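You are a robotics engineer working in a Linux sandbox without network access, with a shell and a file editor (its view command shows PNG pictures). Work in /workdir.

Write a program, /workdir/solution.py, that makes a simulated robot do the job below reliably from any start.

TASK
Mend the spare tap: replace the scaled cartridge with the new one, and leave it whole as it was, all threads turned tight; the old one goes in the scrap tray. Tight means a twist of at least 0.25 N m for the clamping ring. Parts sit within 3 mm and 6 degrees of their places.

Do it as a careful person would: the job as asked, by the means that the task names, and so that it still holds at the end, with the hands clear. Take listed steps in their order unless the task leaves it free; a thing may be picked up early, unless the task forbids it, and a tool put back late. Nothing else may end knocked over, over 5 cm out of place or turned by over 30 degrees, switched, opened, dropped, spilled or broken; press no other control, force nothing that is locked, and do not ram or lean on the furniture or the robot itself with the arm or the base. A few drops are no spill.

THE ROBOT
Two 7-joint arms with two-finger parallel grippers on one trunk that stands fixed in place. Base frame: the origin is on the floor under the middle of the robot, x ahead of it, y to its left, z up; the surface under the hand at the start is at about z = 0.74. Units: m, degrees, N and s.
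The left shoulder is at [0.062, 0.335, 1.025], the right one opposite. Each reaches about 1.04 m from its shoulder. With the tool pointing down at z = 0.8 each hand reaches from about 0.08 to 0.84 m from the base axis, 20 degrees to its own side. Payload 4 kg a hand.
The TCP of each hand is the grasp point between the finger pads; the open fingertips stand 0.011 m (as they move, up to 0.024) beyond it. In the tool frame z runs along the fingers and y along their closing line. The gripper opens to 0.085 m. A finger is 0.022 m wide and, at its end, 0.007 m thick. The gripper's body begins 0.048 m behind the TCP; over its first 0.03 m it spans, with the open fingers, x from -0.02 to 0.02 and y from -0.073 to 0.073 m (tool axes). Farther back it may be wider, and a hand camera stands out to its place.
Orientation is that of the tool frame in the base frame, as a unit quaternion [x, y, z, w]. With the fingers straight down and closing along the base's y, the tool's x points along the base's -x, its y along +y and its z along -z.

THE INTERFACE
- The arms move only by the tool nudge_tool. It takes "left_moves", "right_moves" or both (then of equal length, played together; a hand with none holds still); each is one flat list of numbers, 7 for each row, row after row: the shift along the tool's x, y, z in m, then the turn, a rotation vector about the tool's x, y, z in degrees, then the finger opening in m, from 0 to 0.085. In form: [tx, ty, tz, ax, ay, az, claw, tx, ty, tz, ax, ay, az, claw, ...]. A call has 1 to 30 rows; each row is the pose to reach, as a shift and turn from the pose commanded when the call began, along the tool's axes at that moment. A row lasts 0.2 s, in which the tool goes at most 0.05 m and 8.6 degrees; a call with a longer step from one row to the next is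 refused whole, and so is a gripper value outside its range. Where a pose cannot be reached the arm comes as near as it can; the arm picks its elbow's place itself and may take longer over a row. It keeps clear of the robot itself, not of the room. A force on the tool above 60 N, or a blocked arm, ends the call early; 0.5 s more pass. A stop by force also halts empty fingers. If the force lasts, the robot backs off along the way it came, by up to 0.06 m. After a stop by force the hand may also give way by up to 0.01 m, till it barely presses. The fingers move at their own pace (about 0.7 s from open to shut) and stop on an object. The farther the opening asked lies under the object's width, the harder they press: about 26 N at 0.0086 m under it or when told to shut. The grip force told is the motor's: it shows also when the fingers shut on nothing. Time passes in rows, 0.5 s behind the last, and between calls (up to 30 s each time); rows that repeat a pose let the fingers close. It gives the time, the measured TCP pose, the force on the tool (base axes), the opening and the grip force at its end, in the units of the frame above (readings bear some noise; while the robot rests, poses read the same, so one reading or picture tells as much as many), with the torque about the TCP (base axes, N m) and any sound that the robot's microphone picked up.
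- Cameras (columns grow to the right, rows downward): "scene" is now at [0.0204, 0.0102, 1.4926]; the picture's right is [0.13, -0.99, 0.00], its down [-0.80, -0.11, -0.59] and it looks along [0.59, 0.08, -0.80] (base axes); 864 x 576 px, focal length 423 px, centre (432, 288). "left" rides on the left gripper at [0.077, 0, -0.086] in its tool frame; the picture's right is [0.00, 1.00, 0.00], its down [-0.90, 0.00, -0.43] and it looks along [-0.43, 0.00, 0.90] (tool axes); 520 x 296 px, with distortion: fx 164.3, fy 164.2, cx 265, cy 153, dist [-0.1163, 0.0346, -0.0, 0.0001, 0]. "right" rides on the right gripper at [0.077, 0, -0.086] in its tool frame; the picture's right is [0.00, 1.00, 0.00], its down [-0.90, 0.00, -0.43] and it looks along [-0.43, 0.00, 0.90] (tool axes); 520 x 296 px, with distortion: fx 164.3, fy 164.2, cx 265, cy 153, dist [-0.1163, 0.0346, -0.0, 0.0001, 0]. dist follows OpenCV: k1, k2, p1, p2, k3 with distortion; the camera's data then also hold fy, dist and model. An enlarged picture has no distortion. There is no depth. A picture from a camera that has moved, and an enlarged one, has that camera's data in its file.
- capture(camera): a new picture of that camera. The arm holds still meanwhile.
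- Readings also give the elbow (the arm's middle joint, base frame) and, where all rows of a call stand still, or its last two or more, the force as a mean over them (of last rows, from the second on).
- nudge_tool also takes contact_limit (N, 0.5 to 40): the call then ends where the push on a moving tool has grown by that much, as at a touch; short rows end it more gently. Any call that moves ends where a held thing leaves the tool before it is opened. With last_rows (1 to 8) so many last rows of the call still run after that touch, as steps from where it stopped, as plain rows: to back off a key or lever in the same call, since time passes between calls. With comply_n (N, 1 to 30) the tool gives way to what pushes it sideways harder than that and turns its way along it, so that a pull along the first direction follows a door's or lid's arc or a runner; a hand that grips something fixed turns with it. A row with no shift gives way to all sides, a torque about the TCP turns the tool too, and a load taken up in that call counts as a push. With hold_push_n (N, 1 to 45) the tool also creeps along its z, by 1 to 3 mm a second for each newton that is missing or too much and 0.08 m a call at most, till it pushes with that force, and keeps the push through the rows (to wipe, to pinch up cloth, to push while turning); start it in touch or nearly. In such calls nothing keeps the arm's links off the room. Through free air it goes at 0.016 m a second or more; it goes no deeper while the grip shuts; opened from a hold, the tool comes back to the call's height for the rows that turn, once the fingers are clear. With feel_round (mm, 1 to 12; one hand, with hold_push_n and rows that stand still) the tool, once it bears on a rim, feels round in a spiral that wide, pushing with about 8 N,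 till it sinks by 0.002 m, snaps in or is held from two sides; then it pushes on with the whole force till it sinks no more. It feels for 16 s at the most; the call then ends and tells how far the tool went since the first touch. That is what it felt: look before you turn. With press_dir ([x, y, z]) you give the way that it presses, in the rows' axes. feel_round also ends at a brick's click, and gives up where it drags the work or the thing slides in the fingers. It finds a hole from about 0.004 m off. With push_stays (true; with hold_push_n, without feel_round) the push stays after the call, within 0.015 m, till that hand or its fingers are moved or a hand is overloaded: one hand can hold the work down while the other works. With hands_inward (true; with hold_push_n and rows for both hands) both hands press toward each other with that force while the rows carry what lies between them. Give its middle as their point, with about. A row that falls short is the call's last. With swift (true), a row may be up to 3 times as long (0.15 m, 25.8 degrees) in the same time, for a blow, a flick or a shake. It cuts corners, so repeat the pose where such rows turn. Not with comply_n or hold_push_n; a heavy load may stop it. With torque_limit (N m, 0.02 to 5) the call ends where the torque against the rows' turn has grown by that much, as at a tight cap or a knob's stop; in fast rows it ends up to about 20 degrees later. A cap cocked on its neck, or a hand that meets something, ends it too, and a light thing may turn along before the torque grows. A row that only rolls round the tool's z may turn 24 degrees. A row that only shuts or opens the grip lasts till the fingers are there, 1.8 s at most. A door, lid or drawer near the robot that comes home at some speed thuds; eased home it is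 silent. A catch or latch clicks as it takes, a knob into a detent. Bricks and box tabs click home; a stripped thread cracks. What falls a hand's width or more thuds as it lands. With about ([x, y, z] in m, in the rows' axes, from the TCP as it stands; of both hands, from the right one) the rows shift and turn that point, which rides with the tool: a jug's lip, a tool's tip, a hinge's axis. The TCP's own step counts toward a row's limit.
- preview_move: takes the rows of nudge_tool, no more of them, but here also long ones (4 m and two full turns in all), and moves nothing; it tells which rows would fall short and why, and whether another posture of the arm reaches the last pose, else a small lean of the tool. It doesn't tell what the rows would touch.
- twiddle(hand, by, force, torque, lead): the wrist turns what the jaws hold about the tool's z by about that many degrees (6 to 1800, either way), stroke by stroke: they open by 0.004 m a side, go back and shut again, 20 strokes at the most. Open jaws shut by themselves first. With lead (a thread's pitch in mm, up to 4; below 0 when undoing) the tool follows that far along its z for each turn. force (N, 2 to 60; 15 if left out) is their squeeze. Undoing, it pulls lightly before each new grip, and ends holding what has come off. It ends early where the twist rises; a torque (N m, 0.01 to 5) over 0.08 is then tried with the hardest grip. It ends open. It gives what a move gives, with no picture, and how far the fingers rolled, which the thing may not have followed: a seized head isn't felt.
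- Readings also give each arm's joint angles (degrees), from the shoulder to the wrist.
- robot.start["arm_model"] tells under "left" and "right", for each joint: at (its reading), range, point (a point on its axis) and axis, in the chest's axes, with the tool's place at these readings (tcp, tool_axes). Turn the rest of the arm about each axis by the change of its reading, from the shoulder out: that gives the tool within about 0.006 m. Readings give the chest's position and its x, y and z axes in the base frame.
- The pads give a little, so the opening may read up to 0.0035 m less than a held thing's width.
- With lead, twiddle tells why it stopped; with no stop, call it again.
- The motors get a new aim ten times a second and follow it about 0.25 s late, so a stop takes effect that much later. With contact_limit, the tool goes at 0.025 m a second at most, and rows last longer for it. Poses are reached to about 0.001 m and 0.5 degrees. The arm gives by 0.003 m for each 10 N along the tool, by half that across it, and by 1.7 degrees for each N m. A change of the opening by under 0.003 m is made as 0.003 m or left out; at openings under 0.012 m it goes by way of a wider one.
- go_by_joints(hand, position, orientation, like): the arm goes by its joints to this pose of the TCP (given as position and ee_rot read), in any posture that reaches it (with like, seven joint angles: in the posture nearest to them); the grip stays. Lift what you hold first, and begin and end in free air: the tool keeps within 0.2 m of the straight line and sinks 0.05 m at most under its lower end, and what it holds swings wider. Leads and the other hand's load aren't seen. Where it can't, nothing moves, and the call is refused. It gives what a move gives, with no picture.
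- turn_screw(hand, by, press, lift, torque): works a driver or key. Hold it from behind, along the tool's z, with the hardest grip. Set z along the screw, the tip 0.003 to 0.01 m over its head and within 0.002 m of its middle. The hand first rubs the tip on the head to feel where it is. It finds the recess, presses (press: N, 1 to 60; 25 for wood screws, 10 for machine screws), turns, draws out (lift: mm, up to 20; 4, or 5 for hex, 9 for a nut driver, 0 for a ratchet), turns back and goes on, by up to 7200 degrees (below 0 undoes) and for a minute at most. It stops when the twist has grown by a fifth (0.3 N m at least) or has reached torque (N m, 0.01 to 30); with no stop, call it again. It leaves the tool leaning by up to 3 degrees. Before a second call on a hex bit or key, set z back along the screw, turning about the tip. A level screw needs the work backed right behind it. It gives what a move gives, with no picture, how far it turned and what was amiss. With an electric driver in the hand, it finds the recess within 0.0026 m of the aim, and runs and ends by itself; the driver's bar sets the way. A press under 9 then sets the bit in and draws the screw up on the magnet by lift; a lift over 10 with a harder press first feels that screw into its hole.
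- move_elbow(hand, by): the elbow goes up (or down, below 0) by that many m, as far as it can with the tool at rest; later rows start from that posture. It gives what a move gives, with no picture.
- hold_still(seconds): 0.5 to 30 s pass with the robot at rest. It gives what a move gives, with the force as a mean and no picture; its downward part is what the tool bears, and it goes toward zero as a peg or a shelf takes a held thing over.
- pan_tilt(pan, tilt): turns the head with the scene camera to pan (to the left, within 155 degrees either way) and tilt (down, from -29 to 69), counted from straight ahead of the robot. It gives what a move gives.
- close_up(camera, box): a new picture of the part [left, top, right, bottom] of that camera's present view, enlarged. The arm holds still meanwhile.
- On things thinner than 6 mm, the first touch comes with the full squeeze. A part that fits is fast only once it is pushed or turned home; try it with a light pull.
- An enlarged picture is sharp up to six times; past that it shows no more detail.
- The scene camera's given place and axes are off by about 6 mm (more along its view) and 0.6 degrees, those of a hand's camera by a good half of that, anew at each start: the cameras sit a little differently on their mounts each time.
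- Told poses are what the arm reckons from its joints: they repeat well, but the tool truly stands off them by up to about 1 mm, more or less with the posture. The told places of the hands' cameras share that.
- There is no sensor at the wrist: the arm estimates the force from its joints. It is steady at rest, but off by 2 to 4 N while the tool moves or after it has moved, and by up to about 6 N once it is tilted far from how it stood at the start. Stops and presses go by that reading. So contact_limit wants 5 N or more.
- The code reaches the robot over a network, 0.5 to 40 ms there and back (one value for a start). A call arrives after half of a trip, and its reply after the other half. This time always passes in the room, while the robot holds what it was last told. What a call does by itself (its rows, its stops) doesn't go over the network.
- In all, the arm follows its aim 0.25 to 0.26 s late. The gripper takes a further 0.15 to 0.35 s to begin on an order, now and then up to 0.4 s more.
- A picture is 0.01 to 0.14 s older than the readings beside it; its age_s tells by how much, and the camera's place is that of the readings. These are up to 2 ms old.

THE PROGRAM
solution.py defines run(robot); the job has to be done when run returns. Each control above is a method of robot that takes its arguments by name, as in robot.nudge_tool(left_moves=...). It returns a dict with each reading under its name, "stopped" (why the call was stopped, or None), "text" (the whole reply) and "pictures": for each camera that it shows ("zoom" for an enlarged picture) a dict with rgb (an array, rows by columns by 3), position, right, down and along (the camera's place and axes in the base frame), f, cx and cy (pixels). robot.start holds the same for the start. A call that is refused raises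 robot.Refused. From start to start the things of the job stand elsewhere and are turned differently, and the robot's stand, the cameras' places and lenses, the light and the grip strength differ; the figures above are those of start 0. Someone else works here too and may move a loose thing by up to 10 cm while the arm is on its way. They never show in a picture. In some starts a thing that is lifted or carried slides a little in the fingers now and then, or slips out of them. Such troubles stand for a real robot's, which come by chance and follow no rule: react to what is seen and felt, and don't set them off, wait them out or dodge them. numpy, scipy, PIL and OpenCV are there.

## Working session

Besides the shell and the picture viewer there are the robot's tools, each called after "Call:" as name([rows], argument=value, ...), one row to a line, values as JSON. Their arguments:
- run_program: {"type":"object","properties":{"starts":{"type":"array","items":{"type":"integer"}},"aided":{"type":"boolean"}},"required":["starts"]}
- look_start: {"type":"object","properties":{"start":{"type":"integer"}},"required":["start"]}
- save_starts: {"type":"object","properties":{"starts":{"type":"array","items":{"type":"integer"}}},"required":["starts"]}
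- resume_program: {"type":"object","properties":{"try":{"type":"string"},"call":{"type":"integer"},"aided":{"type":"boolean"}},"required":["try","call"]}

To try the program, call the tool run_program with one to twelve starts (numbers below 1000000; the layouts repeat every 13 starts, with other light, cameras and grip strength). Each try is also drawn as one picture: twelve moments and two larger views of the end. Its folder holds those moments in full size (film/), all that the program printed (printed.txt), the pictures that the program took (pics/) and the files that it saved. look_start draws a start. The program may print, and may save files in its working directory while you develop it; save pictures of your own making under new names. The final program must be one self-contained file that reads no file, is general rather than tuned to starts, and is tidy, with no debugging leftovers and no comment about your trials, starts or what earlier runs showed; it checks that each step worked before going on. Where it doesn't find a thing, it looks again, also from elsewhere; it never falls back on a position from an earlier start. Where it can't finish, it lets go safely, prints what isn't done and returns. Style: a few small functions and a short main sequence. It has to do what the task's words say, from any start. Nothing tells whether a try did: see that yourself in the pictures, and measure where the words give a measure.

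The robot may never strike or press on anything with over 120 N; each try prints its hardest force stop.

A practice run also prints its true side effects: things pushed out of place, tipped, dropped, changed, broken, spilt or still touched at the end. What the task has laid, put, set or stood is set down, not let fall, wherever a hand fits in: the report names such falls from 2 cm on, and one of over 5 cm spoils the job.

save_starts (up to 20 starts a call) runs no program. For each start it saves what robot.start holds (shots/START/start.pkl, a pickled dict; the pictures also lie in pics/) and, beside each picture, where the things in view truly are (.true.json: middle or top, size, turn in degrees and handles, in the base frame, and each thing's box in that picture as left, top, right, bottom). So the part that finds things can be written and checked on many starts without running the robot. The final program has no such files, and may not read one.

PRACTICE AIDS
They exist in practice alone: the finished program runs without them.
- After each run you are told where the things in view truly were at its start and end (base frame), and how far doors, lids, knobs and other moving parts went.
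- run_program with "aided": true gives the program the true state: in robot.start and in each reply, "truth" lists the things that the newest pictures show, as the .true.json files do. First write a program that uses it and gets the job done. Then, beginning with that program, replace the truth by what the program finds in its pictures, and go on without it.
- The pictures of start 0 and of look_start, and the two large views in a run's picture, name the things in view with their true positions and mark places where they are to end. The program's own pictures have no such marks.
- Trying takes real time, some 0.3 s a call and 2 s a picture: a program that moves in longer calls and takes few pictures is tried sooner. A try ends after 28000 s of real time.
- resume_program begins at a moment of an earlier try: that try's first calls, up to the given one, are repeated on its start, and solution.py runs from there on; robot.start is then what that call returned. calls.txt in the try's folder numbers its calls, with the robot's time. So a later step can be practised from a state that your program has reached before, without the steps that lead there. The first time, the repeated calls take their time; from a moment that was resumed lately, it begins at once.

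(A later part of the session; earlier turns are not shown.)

View /tmp/m.png

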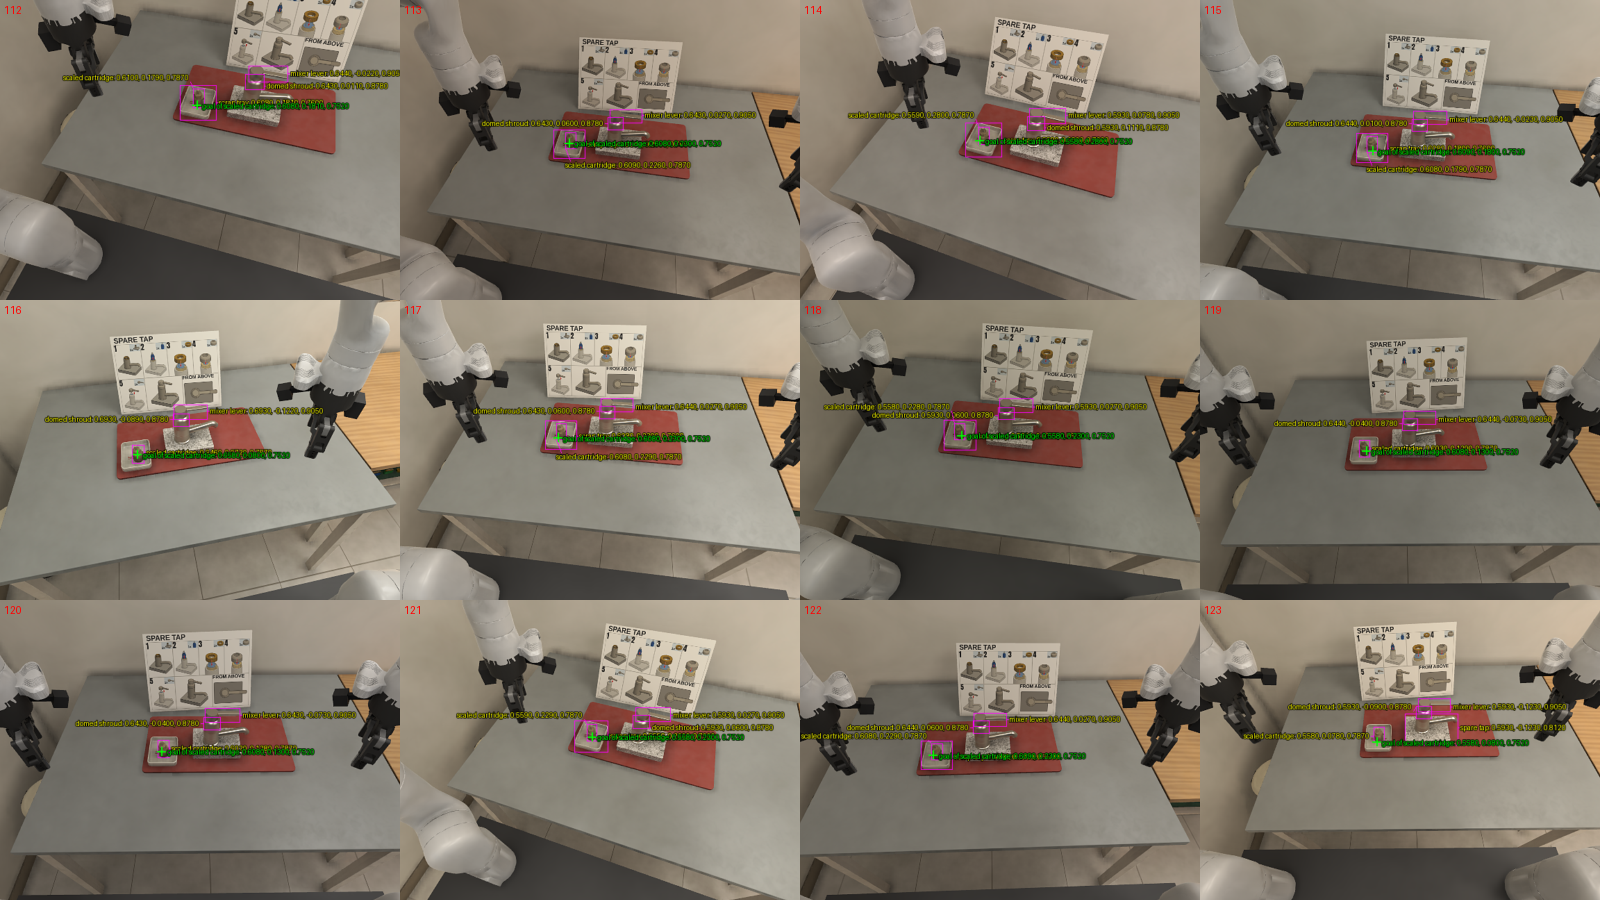

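Call:
run_program(starts=[2001,2002,2003,2004,2005,2006,2007,2008,2009,2010,2011,2012])

```text
start 2001: the program ran to its end; ended at 502 s after 303 calls; force stops 0; side effects: none; picture: runs/035_start2001/film.png
truly, at the start (base frame, m): new cartridge middle [0.512, -0.236, 0.757], turned -85.0 degrees; domed shroud middle [0.693, -0.09, 0.878], turned 0.0 degrees; mixer lever middle [0.693, -0.123, 0.905], turned 0.0 degrees; tap scrap top [0.658, 0.08, 0.752], turned -90.0 degrees
truly, at the end (base frame, m): new cartridge middle [0.693, -0.091, 0.875], turned 0.0 degrees; domed shroud middle [0.693, -0.09, 0.878], turned -14.0 degrees; mixer lever middle [0.693, -0.123, 0.905], turned 0.0 degrees; scaled cartridge middle [0.647, 0.072, 0.787], turned 0.0 degrees; tap scrap top [0.658, 0.08, 0.752], turned -90.0 degrees
Trying again: the shroud slipped out of the hand.
The tap is mended.

start 2002: the program ran to its end; ended at 490 s after 290 calls; force stops 0; side effects: none; picture: runs/035_start2002/film.png
truly, at the start (base frame, m): new cartridge middle [0.471, -0.118, 0.757], turned 95.0 degrees; domed shroud middle [0.643, 0.06, 0.878], turned 0.0 degrees; mixer lever middle [0.643, 0.027, 0.905], turned 0.0 degrees; tap scrap top [0.608, 0.23, 0.752], turned -90.0 degrees
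truly, at the end (base frame, m): new cartridge middle [0.643, 0.059, 0.875], turned -1.0 degrees; domed shroud middle [0.643, 0.06, 0.878], turned 10.0 degrees; mixer lever middle [0.643, 0.027, 0.905], turned -1.0 degrees; scaled cartridge middle [0.608, 0.229, 0.787], turned 0.0 degrees; tap scrap top [0.608, 0.23, 0.752], turned -90.0 degrees; scrap tray middle [0.608, 0.23, 0.76], turned -90.0 degrees
Trying again: the shroud is not where it was.
The tap is mended.

start 2003: the program ran to its end; ended at 559 s after 344 calls; force stops 0; side effects: none; picture: runs/035_start2003/film.png
truly, at the start (base frame, m): new cartridge middle [0.416, 0.019, 0.756], turned -92.0 degrees; domed shroud middle [0.593, 0.06, 0.878], turned 0.0 degrees; mixer lever middle [0.593, 0.027, 0.905], turned 0.0 degrees; tap scrap top [0.558, 0.23, 0.752], turned -90.0 degrees; scrap tray middle [0.558, 0.23, 0.76], turned -90.0 degrees; spare tap middle [0.593, 0.027, 0.812], turned 0.0 degrees
truly, at the end (base frame, m): new cartridge middle [0.594, 0.059, 0.875], turned 0.0 degrees; domed shroud middle [0.594, 0.06, 0.878], turned 0.0 degrees; mixer lever middle [0.594, 0.027, 0.905], turned 1.0 degrees; scaled cartridge middle [0.558, 0.228, 0.787], turned 0.0 degrees; tap scrap top [0.559, 0.23, 0.752], turned -90.0 degrees; scrap tray middle [0.559, 0.23, 0.76], turned -90.0 degrees
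Trying again: the clamping ring is not where it was.
The tap is mended.

start 2004: the program ran to its end; ended at 476 s after 291 calls; force stops 0; side effects: none; picture: runs/035_start2004/film.png
truly, at the start (base frame, m): new cartridge middle [0.562, -0.29, 0.783], turned 83.0 degrees; domed shroud middle [0.643, -0.04, 0.878], turned 0.0 degrees; mixer lever middle [0.643, -0.073, 0.905], turned 0.0 degrees; tap scrap top [0.608, 0.13, 0.752], turned -90.0 degrees; scrap tray middle [0.608, 0.13, 0.76], turned -90.0 degrees; spare tap middle [0.643, -0.073, 0.812], turned 0.0 degrees
truly, at the end (base frame, m): new cartridge middle [0.643, -0.041, 0.875], turned -1.0 degrees; domed shroud middle [0.643, -0.039, 0.878], turned 0.0 degrees; mixer lever middle [0.642, -0.072, 0.905], turned -1.0 degrees; scaled cartridge middle [0.603, 0.128, 0.787], turned 0.0 degrees; tap scrap top [0.608, 0.13, 0.752], turned -90.0 degrees
Trying again: the clamping ring slipped out of the hand.
The tap is mended.

start 2005: the program ran to its end; ended at 612 s after 343 calls; force stops 0; side effects: none; picture: runs/035_start2005/film.png
truly, at the start (base frame, m): new cartridge middle [0.542, -0.283, 0.783], turned 144.0 degrees; domed shroud middle [0.643, -0.04, 0.878], turned 0.0 degrees; mixer lever middle [0.643, -0.073, 0.905], turned 0.0 degrees; tap scrap top [0.608, 0.13, 0.752], turned -90.0 degrees; spare tap middle [0.643, -0.074, 0.812], turned 0.0 degrees
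truly, at the end (base frame, m): new cartridge middle [0.644, -0.042, 0.875], turned -1.0 degrees; domed shroud middle [0.643, -0.04, 0.878], turned 54.0 degrees; mixer lever middle [0.643, -0.073, 0.905], turned 0.0 degrees; scaled cartridge middle [0.603, 0.128, 0.787], turned 0.0 degrees; tap scrap top [0.608, 0.13, 0.752], turned -90.0 degrees
Trying again: the shroud slipped out of the hand.
Trying again: the clamping ring is not where it was.
Trying again: the lever slipped out of the hand.
The tap is mended.

start 2006: the program ran to its end; ended at 452 s after 274 calls; force stops 0; side effects: none; picture: runs/035_start2006/film.png
truly, at the start (base frame, m): new cartridge middle [0.402, -0.011, 0.759], turned 101.0 degrees; domed shroud middle [0.593, 0.06, 0.878], turned 0.0 degrees; mixer lever middle [0.593, 0.027, 0.905], turned 0.0 degrees; tap scrap top [0.558, 0.23, 0.752], turned -90.0 degrees; scrap tray middle [0.558, 0.23, 0.76], turned -90.0 degrees; spare tap middle [0.593, 0.026, 0.812], turned 0.0 degrees; red work board middle [0.613, 0.035, 0.744], turned -90.0 degrees
truly, at the end (base frame, m): new cartridge middle [0.593, 0.059, 0.875], turned -1.0 degrees; domed shroud middle [0.593, 0.06, 0.878], turned -2.0 degrees; mixer lever middle [0.594, 0.027, 0.905], turned 0.0 degrees; scaled cartridge middle [0.558, 0.229, 0.787], turned 0.0 degrees; tap scrap top [0.558, 0.23, 0.752], turned -90.0 degrees; scrap tray middle [0.558, 0.23, 0.76], turned -90.0 degrees
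The tap is mended.

start 2007: the program ran to its end; ended at 521 s after 308 calls; force stops 0; side effects: none; picture: runs/035_start2007/film.png
truly, at the start (base frame, m): new cartridge middle [0.556, -0.203, 0.783], turned -40.0 degrees; domed shroud middle [0.643, 0.06, 0.878], turned 0.0 degrees; mixer lever middle [0.643, 0.027, 0.905], turned 0.0 degrees; tap scrap top [0.608, 0.23, 0.752], turned -90.0 degrees
truly, at the end (base frame, m): new cartridge middle [0.643, 0.059, 0.875], turned 0.0 degrees; domed shroud middle [0.644, 0.06, 0.878], turned -1.0 degrees; mixer lever middle [0.644, 0.027, 0.905], turned 0.0 degrees; scaled cartridge middle [0.608, 0.229, 0.787], turned 0.0 degrees; tap scrap top [0.608, 0.23, 0.752], turned -90.0 degrees; scrap tray middle [0.608, 0.23, 0.76], turned -90.0 degrees
Trying again: the lever is not where it was.
The tap is mended.

start 2008: the program ran to its end; ended at 513 s after 303 calls; force stops 0; side effects: none; picture: runs/035_start2008/film.png
truly, at the start (base frame, m): new cartridge middle [0.503, -0.302, 0.783], turned -9.0 degrees; domed shroud middle [0.593, -0.09, 0.878], turned 0.0 degrees; mixer lever middle [0.593, -0.123, 0.905], turned 0.0 degrees; tap scrap top [0.558, 0.08, 0.752], turned -90.0 degrees; spare tap middle [0.593, -0.124, 0.812], turned 0.0 degrees; red work board middle [0.613, -0.115, 0.744], turned -90.0 degrees; scrap tray middle [0.558, 0.08, 0.76], turned -90.0 degrees
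truly, at the end (base frame, m): new cartridge middle [0.593, -0.091, 0.875], turned -1.0 degrees; domed shroud middle [0.593, -0.09, 0.878], turned -1.0 degrees; mixer lever middle [0.594, -0.123, 0.905], turned 1.0 degrees; scaled cartridge middle [0.559, 0.079, 0.787], turned 0.0 degrees; tap scrap top [0.558, 0.08, 0.752], turned -90.0 degrees; spare tap middle [0.593, -0.123, 0.812], turned 0.0 degrees
Trying again: the clamping ring slipped out of the hand.
The tap is mended.

start 2009: the program ran to its end; ended at 485 s after 284 calls; force stops 0; side effects: none; picture: runs/035_start2009/film.png
truly, at the start (base frame, m): new cartridge middle [0.543, -0.159, 0.783], turned 144.0 degrees; domed shroud middle [0.643, 0.01, 0.878], turned 0.0 degrees; mixer lever middle [0.643, -0.023, 0.905], turned 0.0 degrees; tap scrap top [0.608, 0.18, 0.752], turned -90.0 degrees; scrap tray middle [0.608, 0.18, 0.76], turned -90.0 degrees
truly, at the end (base frame, m): new cartridge middle [0.642, 0.009, 0.875], turned 1.0 degrees; domed shroud middle [0.642, 0.011, 0.878], turned 0.0 degrees; mixer lever middle [0.642, -0.022, 0.905], turned 0.0 degrees; scaled cartridge middle [0.606, 0.175, 0.787], turned -1.0 degrees; tap scrap top [0.607, 0.18, 0.752], turned -90.0 degrees; scrap tray middle [0.607, 0.18, 0.76], turned -90.0 degrees
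Trying again: the scaled cartridge slipped out of the hand.
Trying again: the scaled cartridge lies otherwise than it seemed.
Trying again: the scaled cartridge lies otherwise than it seemed.
The tap is mended.

start 2010: the program ran to its end; ended at 464 s after 274 calls; force stops 0; side effects: none; picture: runs/035_start2010/film.png
truly, at the start (base frame, m): new cartridge middle [0.611, -0.227, 0.783], turned -87.0 degrees; domed shroud middle [0.643, 0.01, 0.878], turned 0.0 degrees; mixer lever middle [0.643, -0.023, 0.905], turned 0.0 degrees; tap scrap top [0.608, 0.18, 0.752], turned -90.0 degrees; spare tap middle [0.643, -0.023, 0.812], turned 0.0 degrees
truly, at the end (base frame, m): new cartridge middle [0.643, 0.01, 0.875], turned 1.0 degrees; domed shroud middle [0.643, 0.011, 0.878], turned -2.0 degrees; mixer lever middle [0.643, -0.022, 0.905], turned 1.0 degrees; scaled cartridge middle [0.607, 0.18, 0.787], turned 0.0 degrees; tap scrap top [0.608, 0.181, 0.752], turned -90.0 degrees; scrap tray middle [0.608, 0.181, 0.76], turned -90.0 degrees
The tap is mended.

start 2011: the program ran to its end; ended at 419 s after 253 calls; force stops 0; side effects: none; picture: runs/035_start2011/film.png
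truly, at the start (base frame, m): new cartridge middle [0.541, -0.154, 0.783], turned -12.0 degrees; domed shroud middle [0.643, 0.06, 0.878], turned 0.0 degrees; mixer lever middle [0.643, 0.027, 0.905], turned 0.0 degrees; tap scrap top [0.608, 0.23, 0.752], turned -90.0 degrees
truly, at the end (base frame, m): new cartridge middle [0.643, 0.058, 0.875], turned 0.0 degrees; domed shroud middle [0.643, 0.059, 0.878], turned 0.0 degrees; mixer lever middle [0.644, 0.026, 0.905], turned 1.0 degrees; scaled cartridge middle [0.609, 0.229, 0.787], turned 0.0 degrees; tap scrap top [0.608, 0.23, 0.752], turned -90.0 degrees; scrap tray middle [0.608, 0.23, 0.76], turned -90.0 degrees
The tap is mended.

start 2012: the program ran to its end; ended at 414 s after 255 calls; force stops 0; side effects: none; picture: runs/035_start2012/film.png
truly, at the start (base frame, m): new cartridge middle [0.491, 0.001, 0.783], turned -35.0 degrees; domed shroud middle [0.593, 0.11, 0.878], turned 0.0 degrees; mixer lever middle [0.593, 0.077, 0.905], turned 0.0 degrees; tap scrap top [0.558, 0.28, 0.752], turned -90.0 degrees; scrap tray middle [0.558, 0.28, 0.76], turned -90.0 degrees; spare tap middle [0.593, 0.077, 0.812], turned 0.0 degrees; red work board middle [0.613, 0.085, 0.744], turned -90.0 degrees
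truly, at the end (base frame, m): new cartridge middle [0.594, 0.108, 0.875], turned 0.0 degrees; domed shroud middle [0.593, 0.11, 0.878], turned 1.0 degrees; mixer lever middle [0.593, 0.077, 0.905], turned 0.0 degrees; scaled cartridge middle [0.558, 0.28, 0.787], turned 0.0 degrees; tap scrap top [0.558, 0.28, 0.752], turned -90.0 degrees; scrap tray middle [0.558, 0.28, 0.76], turned -90.0 degrees
The tap is mended.
```

Call:
run_program(starts=[53013,53014,53015,53016,53017,53018,53019,53020,53021,53022,53023,53024])

```text
start 53013: the program ran to its end; ended at 500 s after 293 calls; force stops 0; side effects: none; picture: runs/036_start53013/film.png
truly, at the start (base frame, m): new cartridge middle [0.512, -0.236, 0.757], turned -85.0 degrees; domed shroud middle [0.693, -0.09, 0.878], turned 0.0 degrees; mixer lever middle [0.693, -0.123, 0.905], turned 0.0 degrees; tap scrap top [0.658, 0.08, 0.752], turned -90.0 degrees; scrap tray middle [0.658, 0.08, 0.76], turned -90.0 degrees
truly, at the end (base frame, m): new cartridge middle [0.693, -0.09, 0.875], turned 0.0 degrees; domed shroud middle [0.693, -0.09, 0.878], turned -2.0 degrees; mixer lever middle [0.694, -0.123, 0.905], turned 1.0 degrees; scaled cartridge middle [0.646, 0.072, 0.787], turned 0.0 degrees; tap scrap top [0.658, 0.08, 0.752], turned -90.0 degrees
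The tap is mended.

start 53014: the program ran to its end; ended at 461 s after 274 calls; force stops 0; side effects: none; picture: runs/036_start53014/film.png
truly, at the start (base frame, m): new cartridge middle [0.471, -0.118, 0.757], turned 95.0 degrees; domed shroud middle [0.643, 0.06, 0.878], turned 0.0 degrees; mixer lever middle [0.643, 0.027, 0.905], turned 0.0 degrees; tap scrap top [0.608, 0.23, 0.752], turned -90.0 degrees
truly, at the end (base frame, m): new cartridge middle [0.643, 0.058, 0.875], turned 0.0 degrees; domed shroud middle [0.643, 0.059, 0.878], turned 0.0 degrees; mixer lever middle [0.643, 0.026, 0.905], turned 1.0 degrees; scaled cartridge middle [0.608, 0.228, 0.787], turned 0.0 degrees; tap scrap top [0.608, 0.23, 0.752], turned -90.0 degrees; scrap tray middle [0.608, 0.23, 0.76], turned -90.0 degrees
The tap is mended.

start 53015: the program ran to its end; ended at 512 s after 314 calls; force stops 0; side effects: none; picture: runs/036_start53015/film.png
truly, at the start (base frame, m): new cartridge middle [0.416, 0.019, 0.756], turned -92.0 degrees; domed shroud middle [0.593, 0.06, 0.878], turned 0.0 degrees; mixer lever middle [0.593, 0.027, 0.905], turned 0.0 degrees; tap scrap top [0.558, 0.23, 0.752], turned -90.0 degrees; spare tap middle [0.593, 0.026, 0.812], turned 0.0 degrees; scrap tray middle [0.558, 0.23, 0.76], turned -90.0 degrees; red work board middle [0.613, 0.035, 0.744], turned -90.0 degrees
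truly, at the end (base frame, m): new cartridge middle [0.592, 0.059, 0.875], turned 0.0 degrees; domed shroud middle [0.593, 0.06, 0.878], turned 0.0 degrees; mixer lever middle [0.592, 0.027, 0.905], turned -1.0 degrees; scaled cartridge middle [0.557, 0.229, 0.787], turned 0.0 degrees; tap scrap top [0.558, 0.23, 0.752], turned -90.0 degrees; scrap tray middle [0.558, 0.23, 0.76], turned -90.0 degrees
The tap is mended.

start 53016: the program ran to its end; ended at 420 s after 256 calls; force stops 0; side effects: none; picture: runs/036_start53016/film.png
truly, at the start (base frame, m): new cartridge middle [0.562, -0.29, 0.783], turned 83.0 degrees; domed shroud middle [0.643, -0.04, 0.878], turned 0.0 degrees; mixer lever middle [0.643, -0.073, 0.905], turned 0.0 degrees; tap scrap top [0.608, 0.13, 0.752], turned -90.0 degrees; spare tap middle [0.643, -0.074, 0.812], turned 0.0 degrees
truly, at the end (base frame, m): new cartridge middle [0.643, -0.041, 0.875], turned 1.0 degrees; domed shroud middle [0.643, -0.04, 0.878], turned -1.0 degrees; mixer lever middle [0.643, -0.073, 0.905], turned -1.0 degrees; scaled cartridge middle [0.602, 0.129, 0.787], turned 0.0 degrees; tap scrap top [0.608, 0.13, 0.752], turned -90.0 degrees
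The tap is mended.

start 53017: the program ran to its end; ended at 419 s after 253 calls; force stops 0; side effects: none; picture: runs/036_start53017/film.png
truly, at the start (base frame, m): new cartridge middle [0.542, -0.283, 0.783], turned 144.0 degrees; domed shroud middle [0.643, -0.04, 0.878], turned 0.0 degrees; mixer lever middle [0.643, -0.073, 0.905], turned 0.0 degrees; tap scrap top [0.608, 0.13, 0.752], turned -90.0 degrees
truly, at the end (base frame, m): new cartridge middle [0.643, -0.042, 0.875], turned 0.0 degrees; domed shroud middle [0.643, -0.04, 0.878], turned -2.0 degrees; mixer lever middle [0.643, -0.073, 0.905], turned -1.0 degrees; scaled cartridge middle [0.602, 0.128, 0.787], turned 0.0 degrees; tap scrap top [0.608, 0.13, 0.752], turned -90.0 degrees
The tap is mended.

start 53018: the program ran to its end; ended at 78 s after 39 calls; force stops 0; side effects: tap new is still touched; picture: runs/036_start53018/film.png
truly, at the start (base frame, m): new cartridge middle [0.402, -0.01, 0.759], turned 101.0 degrees; domed shroud middle [0.593, 0.06, 0.878], turned 0.0 degrees; mixer lever middle [0.593, 0.027, 0.905], turned 0.0 degrees; tap scrap top [0.558, 0.23, 0.752], turned -90.0 degrees; spare tap middle [0.593, 0.027, 0.812], turned 0.0 degrees; scrap tray middle [0.558, 0.23, 0.76], turned -90.0 degrees
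truly, at the end (base frame, m): new cartridge middle [0.356, -0.2, 0.776], turned -178.0 degrees; domed shroud middle [0.593, 0.06, 0.878], turned 0.0 degrees; mixer lever middle [0.593, 0.027, 0.905], turned 0.0 degrees; tap scrap top [0.558, 0.23, 0.752], turned -90.0 degrees; spare tap middle [0.593, 0.027, 0.812], turned 0.0 degrees; red work board middle [0.613, 0.035, 0.744], turned -90.0 degrees
Trying again: the new cartridge did not get down to its place.
Stopped: there is no free place for the new cartridge. Not done: stand the new cartridge ready; pull off the lever; pull off the shroud; undo the clamping ring; lay the ring aside; put the scaled cartridge in the tray; put in the new cartridge; screw the ring tight; press on the shroud; press on the lever; check the tap.
The hand could not be cleared: there is no free place for the new cartridge.

start 53019: the program ran to its end; ended at 477 s after 282 calls; force stops 0; side effects: none; picture: runs/036_start53019/film.png
truly, at the start (base frame, m): new cartridge middle [0.556, -0.203, 0.783], turned -40.0 degrees; domed shroud middle [0.643, 0.06, 0.878], turned 0.0 degrees; mixer lever middle [0.643, 0.027, 0.905], turned 0.0 degrees; tap scrap top [0.608, 0.23, 0.752], turned -90.0 degrees
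truly, at the end (base frame, m): new cartridge middle [0.643, 0.058, 0.875], turned 0.0 degrees; domed shroud middle [0.643, 0.06, 0.878], turned 0.0 degrees; mixer lever middle [0.643, 0.027, 0.905], turned 0.0 degrees; scaled cartridge middle [0.608, 0.229, 0.787], turned 0.0 degrees; tap scrap top [0.608, 0.23, 0.752], turned -90.0 degrees; scrap tray middle [0.608, 0.23, 0.76], turned -90.0 degrees
The tap is mended.

start 53020: the program ran to its end; ended at 544 s after 323 calls; force stops 0; side effects: none; picture: runs/036_start53020/film.png
truly, at the start (base frame, m): new cartridge middle [0.503, -0.302, 0.783], turned -9.0 degrees; domed shroud middle [0.593, -0.09, 0.878], turned 0.0 degrees; mixer lever middle [0.593, -0.123, 0.905], turned 0.0 degrees; tap scrap top [0.558, 0.08, 0.752], turned -90.0 degrees; scrap tray middle [0.558, 0.08, 0.76], turned -90.0 degrees
truly, at the end (base frame, m): new cartridge middle [0.593, -0.09, 0.875], turned 0.0 degrees; domed shroud middle [0.593, -0.09, 0.878], turned 0.0 degrees; mixer lever middle [0.592, -0.123, 0.905], turned -1.0 degrees; scaled cartridge middle [0.559, 0.078, 0.787], turned 1.0 degrees; tap scrap top [0.558, 0.08, 0.752], turned -90.0 degrees; spare tap middle [0.593, -0.123, 0.812], turned 0.0 degrees
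Trying again: the new cartridge slipped out of the hand.
Trying again: the lever slipped out of the hand.
Trying again: the lever slipped out of the hand.
The tap is mended.

start 53021: the program ran to its end; ended at 422 s after 247 calls; force stops 0; side effects: none; picture: runs/036_start53021/film.png
truly, at the start (base frame, m): new cartridge middle [0.543, -0.159, 0.783], turned 144.0 degrees; domed shroud middle [0.643, 0.01, 0.878], turned 0.0 degrees; mixer lever middle [0.643, -0.023, 0.905], turned 0.0 degrees; tap scrap top [0.608, 0.18, 0.752], turned -90.0 degrees; scrap tray middle [0.608, 0.18, 0.76], turned -90.0 degrees; spare tap middle [0.643, -0.023, 0.812], turned 0.0 degrees
truly, at the end (base frame, m): new cartridge middle [0.642, 0.009, 0.875], turned 0.0 degrees; domed shroud middle [0.642, 0.01, 0.878], turned 0.0 degrees; mixer lever middle [0.643, -0.023, 0.905], turned 1.0 degrees; scaled cartridge middle [0.607, 0.18, 0.787], turned 0.0 degrees; tap scrap top [0.608, 0.18, 0.752], turned -90.0 degrees; scrap tray middle [0.608, 0.18, 0.76], turned -90.0 degrees
The tap is mended.

start 53022: the program ran to its end; ended at 566 s after 324 calls; force stops 0; side effects: none; picture: runs/036_start53022/film.png
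truly, at the start (base frame, m): new cartridge middle [0.611, -0.227, 0.783], turned -87.0 degrees; domed shroud middle [0.643, 0.01, 0.878], turned 0.0 degrees; mixer lever middle [0.643, -0.023, 0.905], turned 0.0 degrees; tap scrap top [0.608, 0.18, 0.752], turned -90.0 degrees; scrap tray middle [0.608, 0.18, 0.76], turned -90.0 degrees; spare tap middle [0.643, -0.023, 0.812], turned 0.0 degrees; red work board middle [0.663, -0.015, 0.744], turned -90.0 degrees
truly, at the end (base frame, m): new cartridge middle [0.642, 0.009, 0.875], turned 1.0 degrees; domed shroud middle [0.643, 0.01, 0.878], turned 0.0 degrees; mixer lever middle [0.642, -0.023, 0.905], turned -1.0 degrees; scaled cartridge middle [0.607, 0.18, 0.787], turned 0.0 degrees; tap scrap top [0.608, 0.18, 0.752], turned -90.0 degrees; scrap tray middle [0.608, 0.18, 0.76], turned -90.0 degrees
Trying again: the clamping ring slipped out of the hand.
Trying again: the clamping ring slipped out of the hand.
The tap is mended.

start 53023: the program ran to its end; ended at 424 s after 254 calls; force stops 0; side effects: none; picture: runs/036_start53023/film.png
truly, at the start (base frame, m): new cartridge middle [0.541, -0.154, 0.783], turned -12.0 degrees; domed shroud middle [0.643, 0.06, 0.878], turned 0.0 degrees; mixer lever middle [0.643, 0.027, 0.905], turned 0.0 degrees; tap scrap top [0.608, 0.23, 0.752], turned -90.0 degrees; spare tap middle [0.643, 0.026, 0.812], turned 0.0 degrees
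truly, at the end (base frame, m): new cartridge middle [0.644, 0.058, 0.875], turned 0.0 degrees; domed shroud middle [0.644, 0.06, 0.878], turned 0.0 degrees; mixer lever middle [0.643, 0.027, 0.905], turned -1.0 degrees; scaled cartridge middle [0.609, 0.228, 0.787], turned 0.0 degrees; tap scrap top [0.609, 0.23, 0.752], turned -90.0 degrees; scrap tray middle [0.609, 0.23, 0.76], turned -90.0 degrees
The tap is mended.

start 53024: the program ran to its end; ended at 464 s after 287 calls; force stops 0; side effects: none; picture: runs/036_start53024/film.png
truly, at the start (base frame, m): new cartridge middle [0.491, 0.001, 0.783], turned -35.0 degrees; domed shroud middle [0.593, 0.11, 0.878], turned 0.0 degrees; mixer lever middle [0.593, 0.077, 0.905], turned 0.0 degrees; tap scrap top [0.558, 0.28, 0.752], turned -90.0 degrees; spare tap middle [0.593, 0.076, 0.812], turned 0.0 degrees; red work board middle [0.613, 0.085, 0.744], turned -90.0 degrees; scrap tray middle [0.558, 0.28, 0.76], turned -90.0 degrees
truly, at the end (base frame, m): new cartridge middle [0.589, 0.109, 0.875], turned 3.0 degrees; domed shroud middle [0.589, 0.111, 0.878], turned 3.0 degrees; mixer lever middle [0.59, 0.078, 0.905], turned 2.0 degrees; scaled cartridge middle [0.557, 0.28, 0.787], turned 2.0 degrees; tap scrap top [0.558, 0.28, 0.752], turned -90.0 degrees; scrap tray middle [0.558, 0.28, 0.76], turned -90.0 degrees
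Trying again: the clamping ring slipped out of the hand.
The tap is mended.
```

View /workdir/runs/036_start53018/film.png

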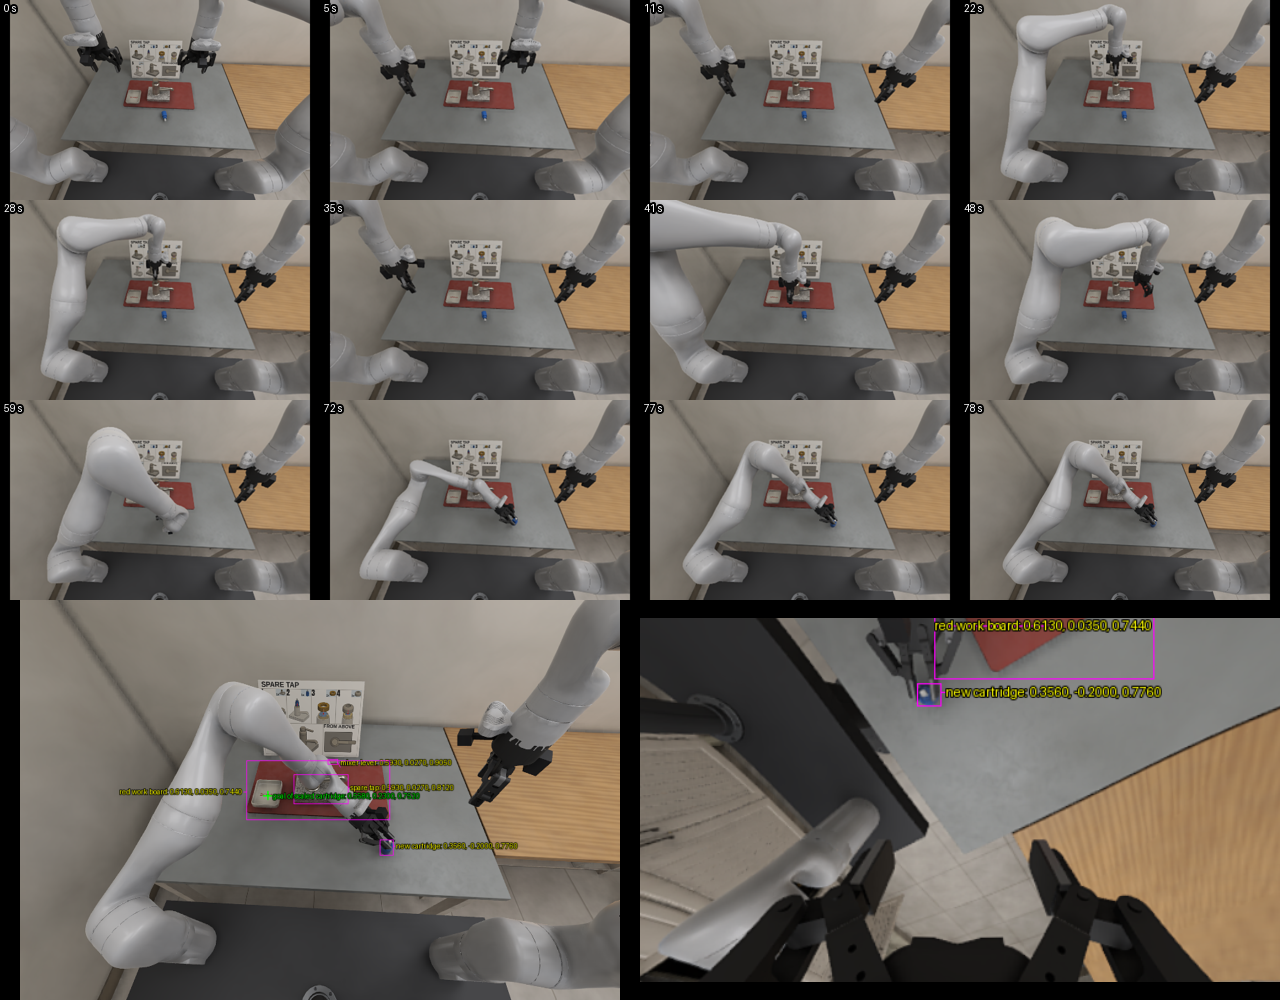

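```bash
cd /workdir; cat runs/036_start53018/calls.txt; cat src/g_handle.py
```

```text
1 4.5 s nudge_tool
2 5.5 s hold_still
3 5.5 s close_up
4 10.0 s nudge_tool
5 11.0 s hold_still
6 11.0 s close_up
7 11.2 s capture
8 11.4 s close_up
9 21.8 s nudge_tool
10 24.2 s move_elbow
11 25.2 s hold_still
12 25.2 s close_up
13 26.4 s nudge_tool
14 28.2 s nudge_tool
15 29.5 s nudge_tool
16 30.4 s nudge_tool
17 34.7 s nudge_tool
18 34.7 s close_up
19 39.5 s nudge_tool
20 41.1 s move_elbow
21 42.1 s hold_still
22 42.1 s close_up
23 44.7 s nudge_tool
24 45.7 s hold_still
25 45.7 s close_up
26 48.5 s nudge_tool
27 49.5 s hold_still
28 49.5 s close_up
29 58.9 s nudge_tool
30 59.9 s hold_still
31 59.9 s close_up
32 61.1 s nudge_tool
33 63.5 s nudge_tool
34 65.3 s nudge_tool
35 68.2 s nudge_tool
36 72.1 s nudge_tool
37 76.3 s move_elbow
38 77.3 s nudge_tool
39 78.4 s nudge_tool
# ------------------------------------------------------------------ picking up and setting down

LEAN = 63  # how far the hand may lean from pointing down


def top_grips(part):
    """Ways to hold a standing part from above: (the hand's pose in the part's frame, width, price)."""
    return [(pose((0, 0, part.tips + fingertips(part.width)), heading) @ FLIP, part.width, 0)
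            for heading in np.arange(0, 360, 360 / part.faces)]


def fingers_fit(part, grip, width):
    """Whether the hand, shut or ajar, keeps clear of the floor and of the rest of the part."""
    (shut, surface), (ajar, _) = hand_shape(width + 0.002), hand_shape(width + 0.009)
    return apply(part.pose @ grip, surface)[:, 2].min() > part.foot(part.pose) + 0.001 \
        and room(shut, grip, part.skin) > -0.0005 and room(ajar, grip, part.skin) > 0.0025


def any_grips(part):
    """All ways to pinch the part as it lies, the hand pointing more or less down.
    Those are cheapest that hold well, lean little and let it be set down upright."""
    for frame, length, width, faces in part.pinches:
        line = np.linspace((0, 0, 0), (0, 0, length), 20)
        for turn, slope in itertools.product(np.arange(0, 360, 360 / faces), range(0, 360, 15)):
            way = pose(heading=turn) @ pose(tilt=(0, slope, 0))
            lean = 180 - tilt_of(part.pose @ frame @ way)
            if lean > LEAN or abs((part.pose @ frame @ way)[2, 1]) > 0.5:
                continue
            for along, bite in itertools.product(np.arange(-0.009, length + 0.01, 0.004), (0.004, 0.009)):
                tips = up(along) @ way @ up(bite)
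                x, _, z = apply(inv(tips), line).T
                held = length * np.mean((abs(x) < 0.009) & (-0.03 < z) & (z < -0.003))
                grip, leverage = frame @ tips @ up(-fingertips(width)), norm((frame @ tips)[:3, 3] - part.heavy)
                if held > 0.004 and fingers_fit(part, grip, width):
                    weakness = 20000 * max(0, 0.012 - held) + 12000 * (0.009 - bite) + 2000 * leverage
                    yield grip, width, weakness + 4 * lean + landing(part, grip, width)[0]


def landing(part, grip, width):
    """(price, pose) of the most nearly upright way in which a part can be set down from this grip."""
    hands, corners = part.stands @ grip, np.concatenate([s.corners for s in hand_shape(round(width, 3))[0]])
    tilts, leans = np.degrees(np.arccos(np.clip([part.stands[:, 2, 2], -hands[:, 2, 2]], -1, 1)))
    lowest = (corners @ hands[:, 2, :3].T + hands[:, 2, 3]).min(0)
    free = (leans < LEAN) & (abs(hands[:, 2, 1]) < 0.5) & (lowest > 0.0005)
    prices = np.where(free, 5 * tilts + 600 * (tilts // 75) + 2 * leans, np.inf)
    return prices.min(), part.stands[prices.argmin()]


def way_out(hand):
    """Shifts that take a hand back along its fingers and then up."""
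    stages = (0, 0), (0.015, 0), (0.03, 0), (0.045, 0), (0.045, 0.03), (0.045, 0.06)
    return [pose((0, 0, rise) - back * hand[:3, 2]) for back, rise in stages]


def crowding(obstacles, hand, width, opening):
    """A price for how near the hand, open or shut, comes to things on its way to a pose; infinite if it touches."""
    solids, least = hand_shape(round(width, 3))[0][:6] + hand_shape(round(opening, 3))[0], 0.02
    for shift in way_out(hand):
        least = min(least, room(solids, shift @ hand, obstacles))
        if least < 0.002:
            return np.inf
    return 8000 * (0.02 - least)


def best_grip(job, arms, part, grips, goal=None):
    """The handiest (arm, grip, width, opening) that brings the part out freely and, if given, to a goal; or None."""
    obstacles, best, choice = job.obstacles(part, part.foot(part.pose) + 0.004).data, np.inf, None
    apart = np.min([s.distance(apply(inv(part.pose), obstacles)) for s in part.solids], 0) > 0.002
    beside = obstacles[apart & (not job.on_axis(part))]
    options = [(price + extra + 400 * (arm is not job.arm), arm, grip, width, width + play)
               for (grip, width, price), arm, (play, extra) in itertools.product(grips, arms, ((0.02, 0), (0.009, 80)))]
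    for price, arm, grip, width, opening in sorted(options, key=lambda option: option[0]):
        hand = part.pose @ grip
        if price < best:
            price += sum(map(arm.strain, [hand, hand @ up(-0.045)] + ([] if goal is None else [goal @ grip]))) / 2
            price += 300 * sum(gap(hand, m) < 0.03 and angle_between(hand, m) < 35 for m in job.missed)
        if price < best:
            price += crowding(obstacles, hand, width, opening)
        if price < best and all(room(part.solids, shift @ part.pose, beside) > -0.002 for shift in way_out(hand)):
            best, choice = price, (arm, grip, width, opening)
    return choice


def pick(job, part, arm, grip, width, opening):
    """Look once more from close by, then move in and close on the part."""
    thing = job.tap if part in job.fitted else part
    arm.opening = round(opening, 3)
    for _ in range(3):
        travel(job, arm, part.pose @ grip @ up(-0.04))
        before = part.pose
        confirm(job, look_at(job, arm, thing), thing)
        if axis_angle(before, part.pose) > 6:
            raise Mishap(f"the {part.name} lies otherwise than it seemed")
        if gap(before, part.pose) < 0.006:
            break
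    arm.move(part.pose @ grip @ up(-0.035))
    arm.feel(part.pose @ grip, 8)
    short = (inv(part.pose @ grip) @ arm.pose)[2, 3] < -0.004
    if not short:
        arm.grip(0)
    if short or abs(arm.read("width") - width) > 0.004:
        thing.lost = True
        job.missed.append(arm.pose)
        arm.let_go()
        raise Mishap(f"the fingers missed the {part.name}")
    hold = inv(arm.pose) @ part.pose
    arm.part, arm.held_width, arm.stand = part, arm.read("width"), landing(part, grip, width)[1]
    arm.hold = pose((0, -(hold @ grip)[1, 3], 0)) @ hold
    return arm


def free_spot(job, arm, attitude):
    """A pose for the held part on the table before the board, turned any way and clear of everything else; or None."""
    part, obstacles, ranked = arm.part, job.obstacles(arm.part, job.table + 0.006), []
    for spot in apply(job.board.pose, grid(np.arange(-0.27, 0.28, 0.03), (-0.2, -0.25))):
        handy = max(job.arm.strain(job.arm.over(spot + (0, 0, height))) for height in (0.02, 0.12))
        for heading in range(0, 360, 30) if all(norm(spot - taken) > 0.06 for taken in job.taken) else ():
            m = part.rested(pose(spot, heading) @ attitude, job.table)
            price = min(handy, 1000) + 1000 * (gap(m, job.tap.pose) + 0.3 * gap(m, part.pose))
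            ranked.append((price + sum(arm.strain(up(rise) @ m @ inv(arm.hold)) for rise in (0, 0.04)) / 2, m))
    ranked = sorted((r for r in ranked if r[0] < np.inf), key=lambda r: r[0])
    for space, (_, m) in itertools.product((0.036, 0.015), ranked):
        if clearance(obstacles, apply(m, part.skin)) > space and \
                crowding(obstacles.data, m @ inv(arm.hold), arm.held_width, arm.held_width + 0.02) < 80:
            return m


def set_down(job, arm, goal):
    """Lower the held part till it stands, and let go."""
    part, hand = arm.part, goal @ inv(arm.hold)
    travel(job, arm, up(0.022) @ hand)
    for _ in range(2):
        if arm.pose[2, 3] > hand[2, 3] + 0.003:
            arm.feel(up(-0.008) @ hand)
    log(f"set down {part.name} high {arm.pose[2, 3] - hand[2, 3]:.4f}")  #dev
    if gap(arm.pose, hand) > 0.006 or arm.pose[2, 3] > hand[2, 3] + 0.018:
        job.taken.append(goal[:3, 3])
        raise Mishap(f"the {part.name} did not get down to its place")
    part.pose, part.lost = up(goal[2, 3] - part.pose[2, 3]) @ part.pose, tilt_of(goal) > 8
    arm.let_go()


def park(job, arm):
    """Set the held part down on a free spot: as upright as the grip allows, or else as it is."""
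    for attitude in (arm.stand, pose(-arm.part.pose[:3, 3]) @ arm.part.pose):
        if (spot := free_spot(job, arm, attitude)) is not None:
            return set_down(job, arm, spot)
    raise Stuck(f"there is no free place for the {arm.part.name}")


def fetch(job, wanted):
    """Bring a part that has fallen over or is hard to get at into the open, turning it toward upright.
    If no hand can get at it, a part that lies next to it is moved."""
    loose = [part for part in job.parts if part not in job.fitted and not part.lost]
    away = {part: norm(part.place() - wanted.place()) for part in loose}
    for part in sorted(loose, key=away.get):
        if away[part] < 0.1 and (choice := best_grip(job, job.arms, part, any_grips(part))):
            arm = pick(job, part, *choice)
            if arm.feel(arm.pose @ up(-0.045), 10):
                arm.let_go()
            else:
                park(job, arm)
            part.lost = True
            return
    raise Stuck(f"no hand can get at the {wanted.name}")


def locate(job):
    """Look for whatever has been lost sight of."""
    for thing in (job.tap, job.tray, *job.parts):
        if thing.lost and thing not in job.fitted:
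            search(job, thing)


def lay_ready(job, part, goal=None, taker=None):
    """Bring the part to stand where a hand, by default the working one, can take it from above; gives that grip."""
    for _ in range(7):
        for arm in job.arms:
            if arm.part:
                park(job, arm)
        locate(job)
        if tilt_of(part.pose) < 8:
            if part is job.new and goal is not None:
                find_lug(job, part)
            if choice := best_grip(job, [taker or job.arm], part, top_grips(part), goal):
                return choice
        fetch(job, part)
    raise Stuck(f"the {part.name} could not be stood up")
```

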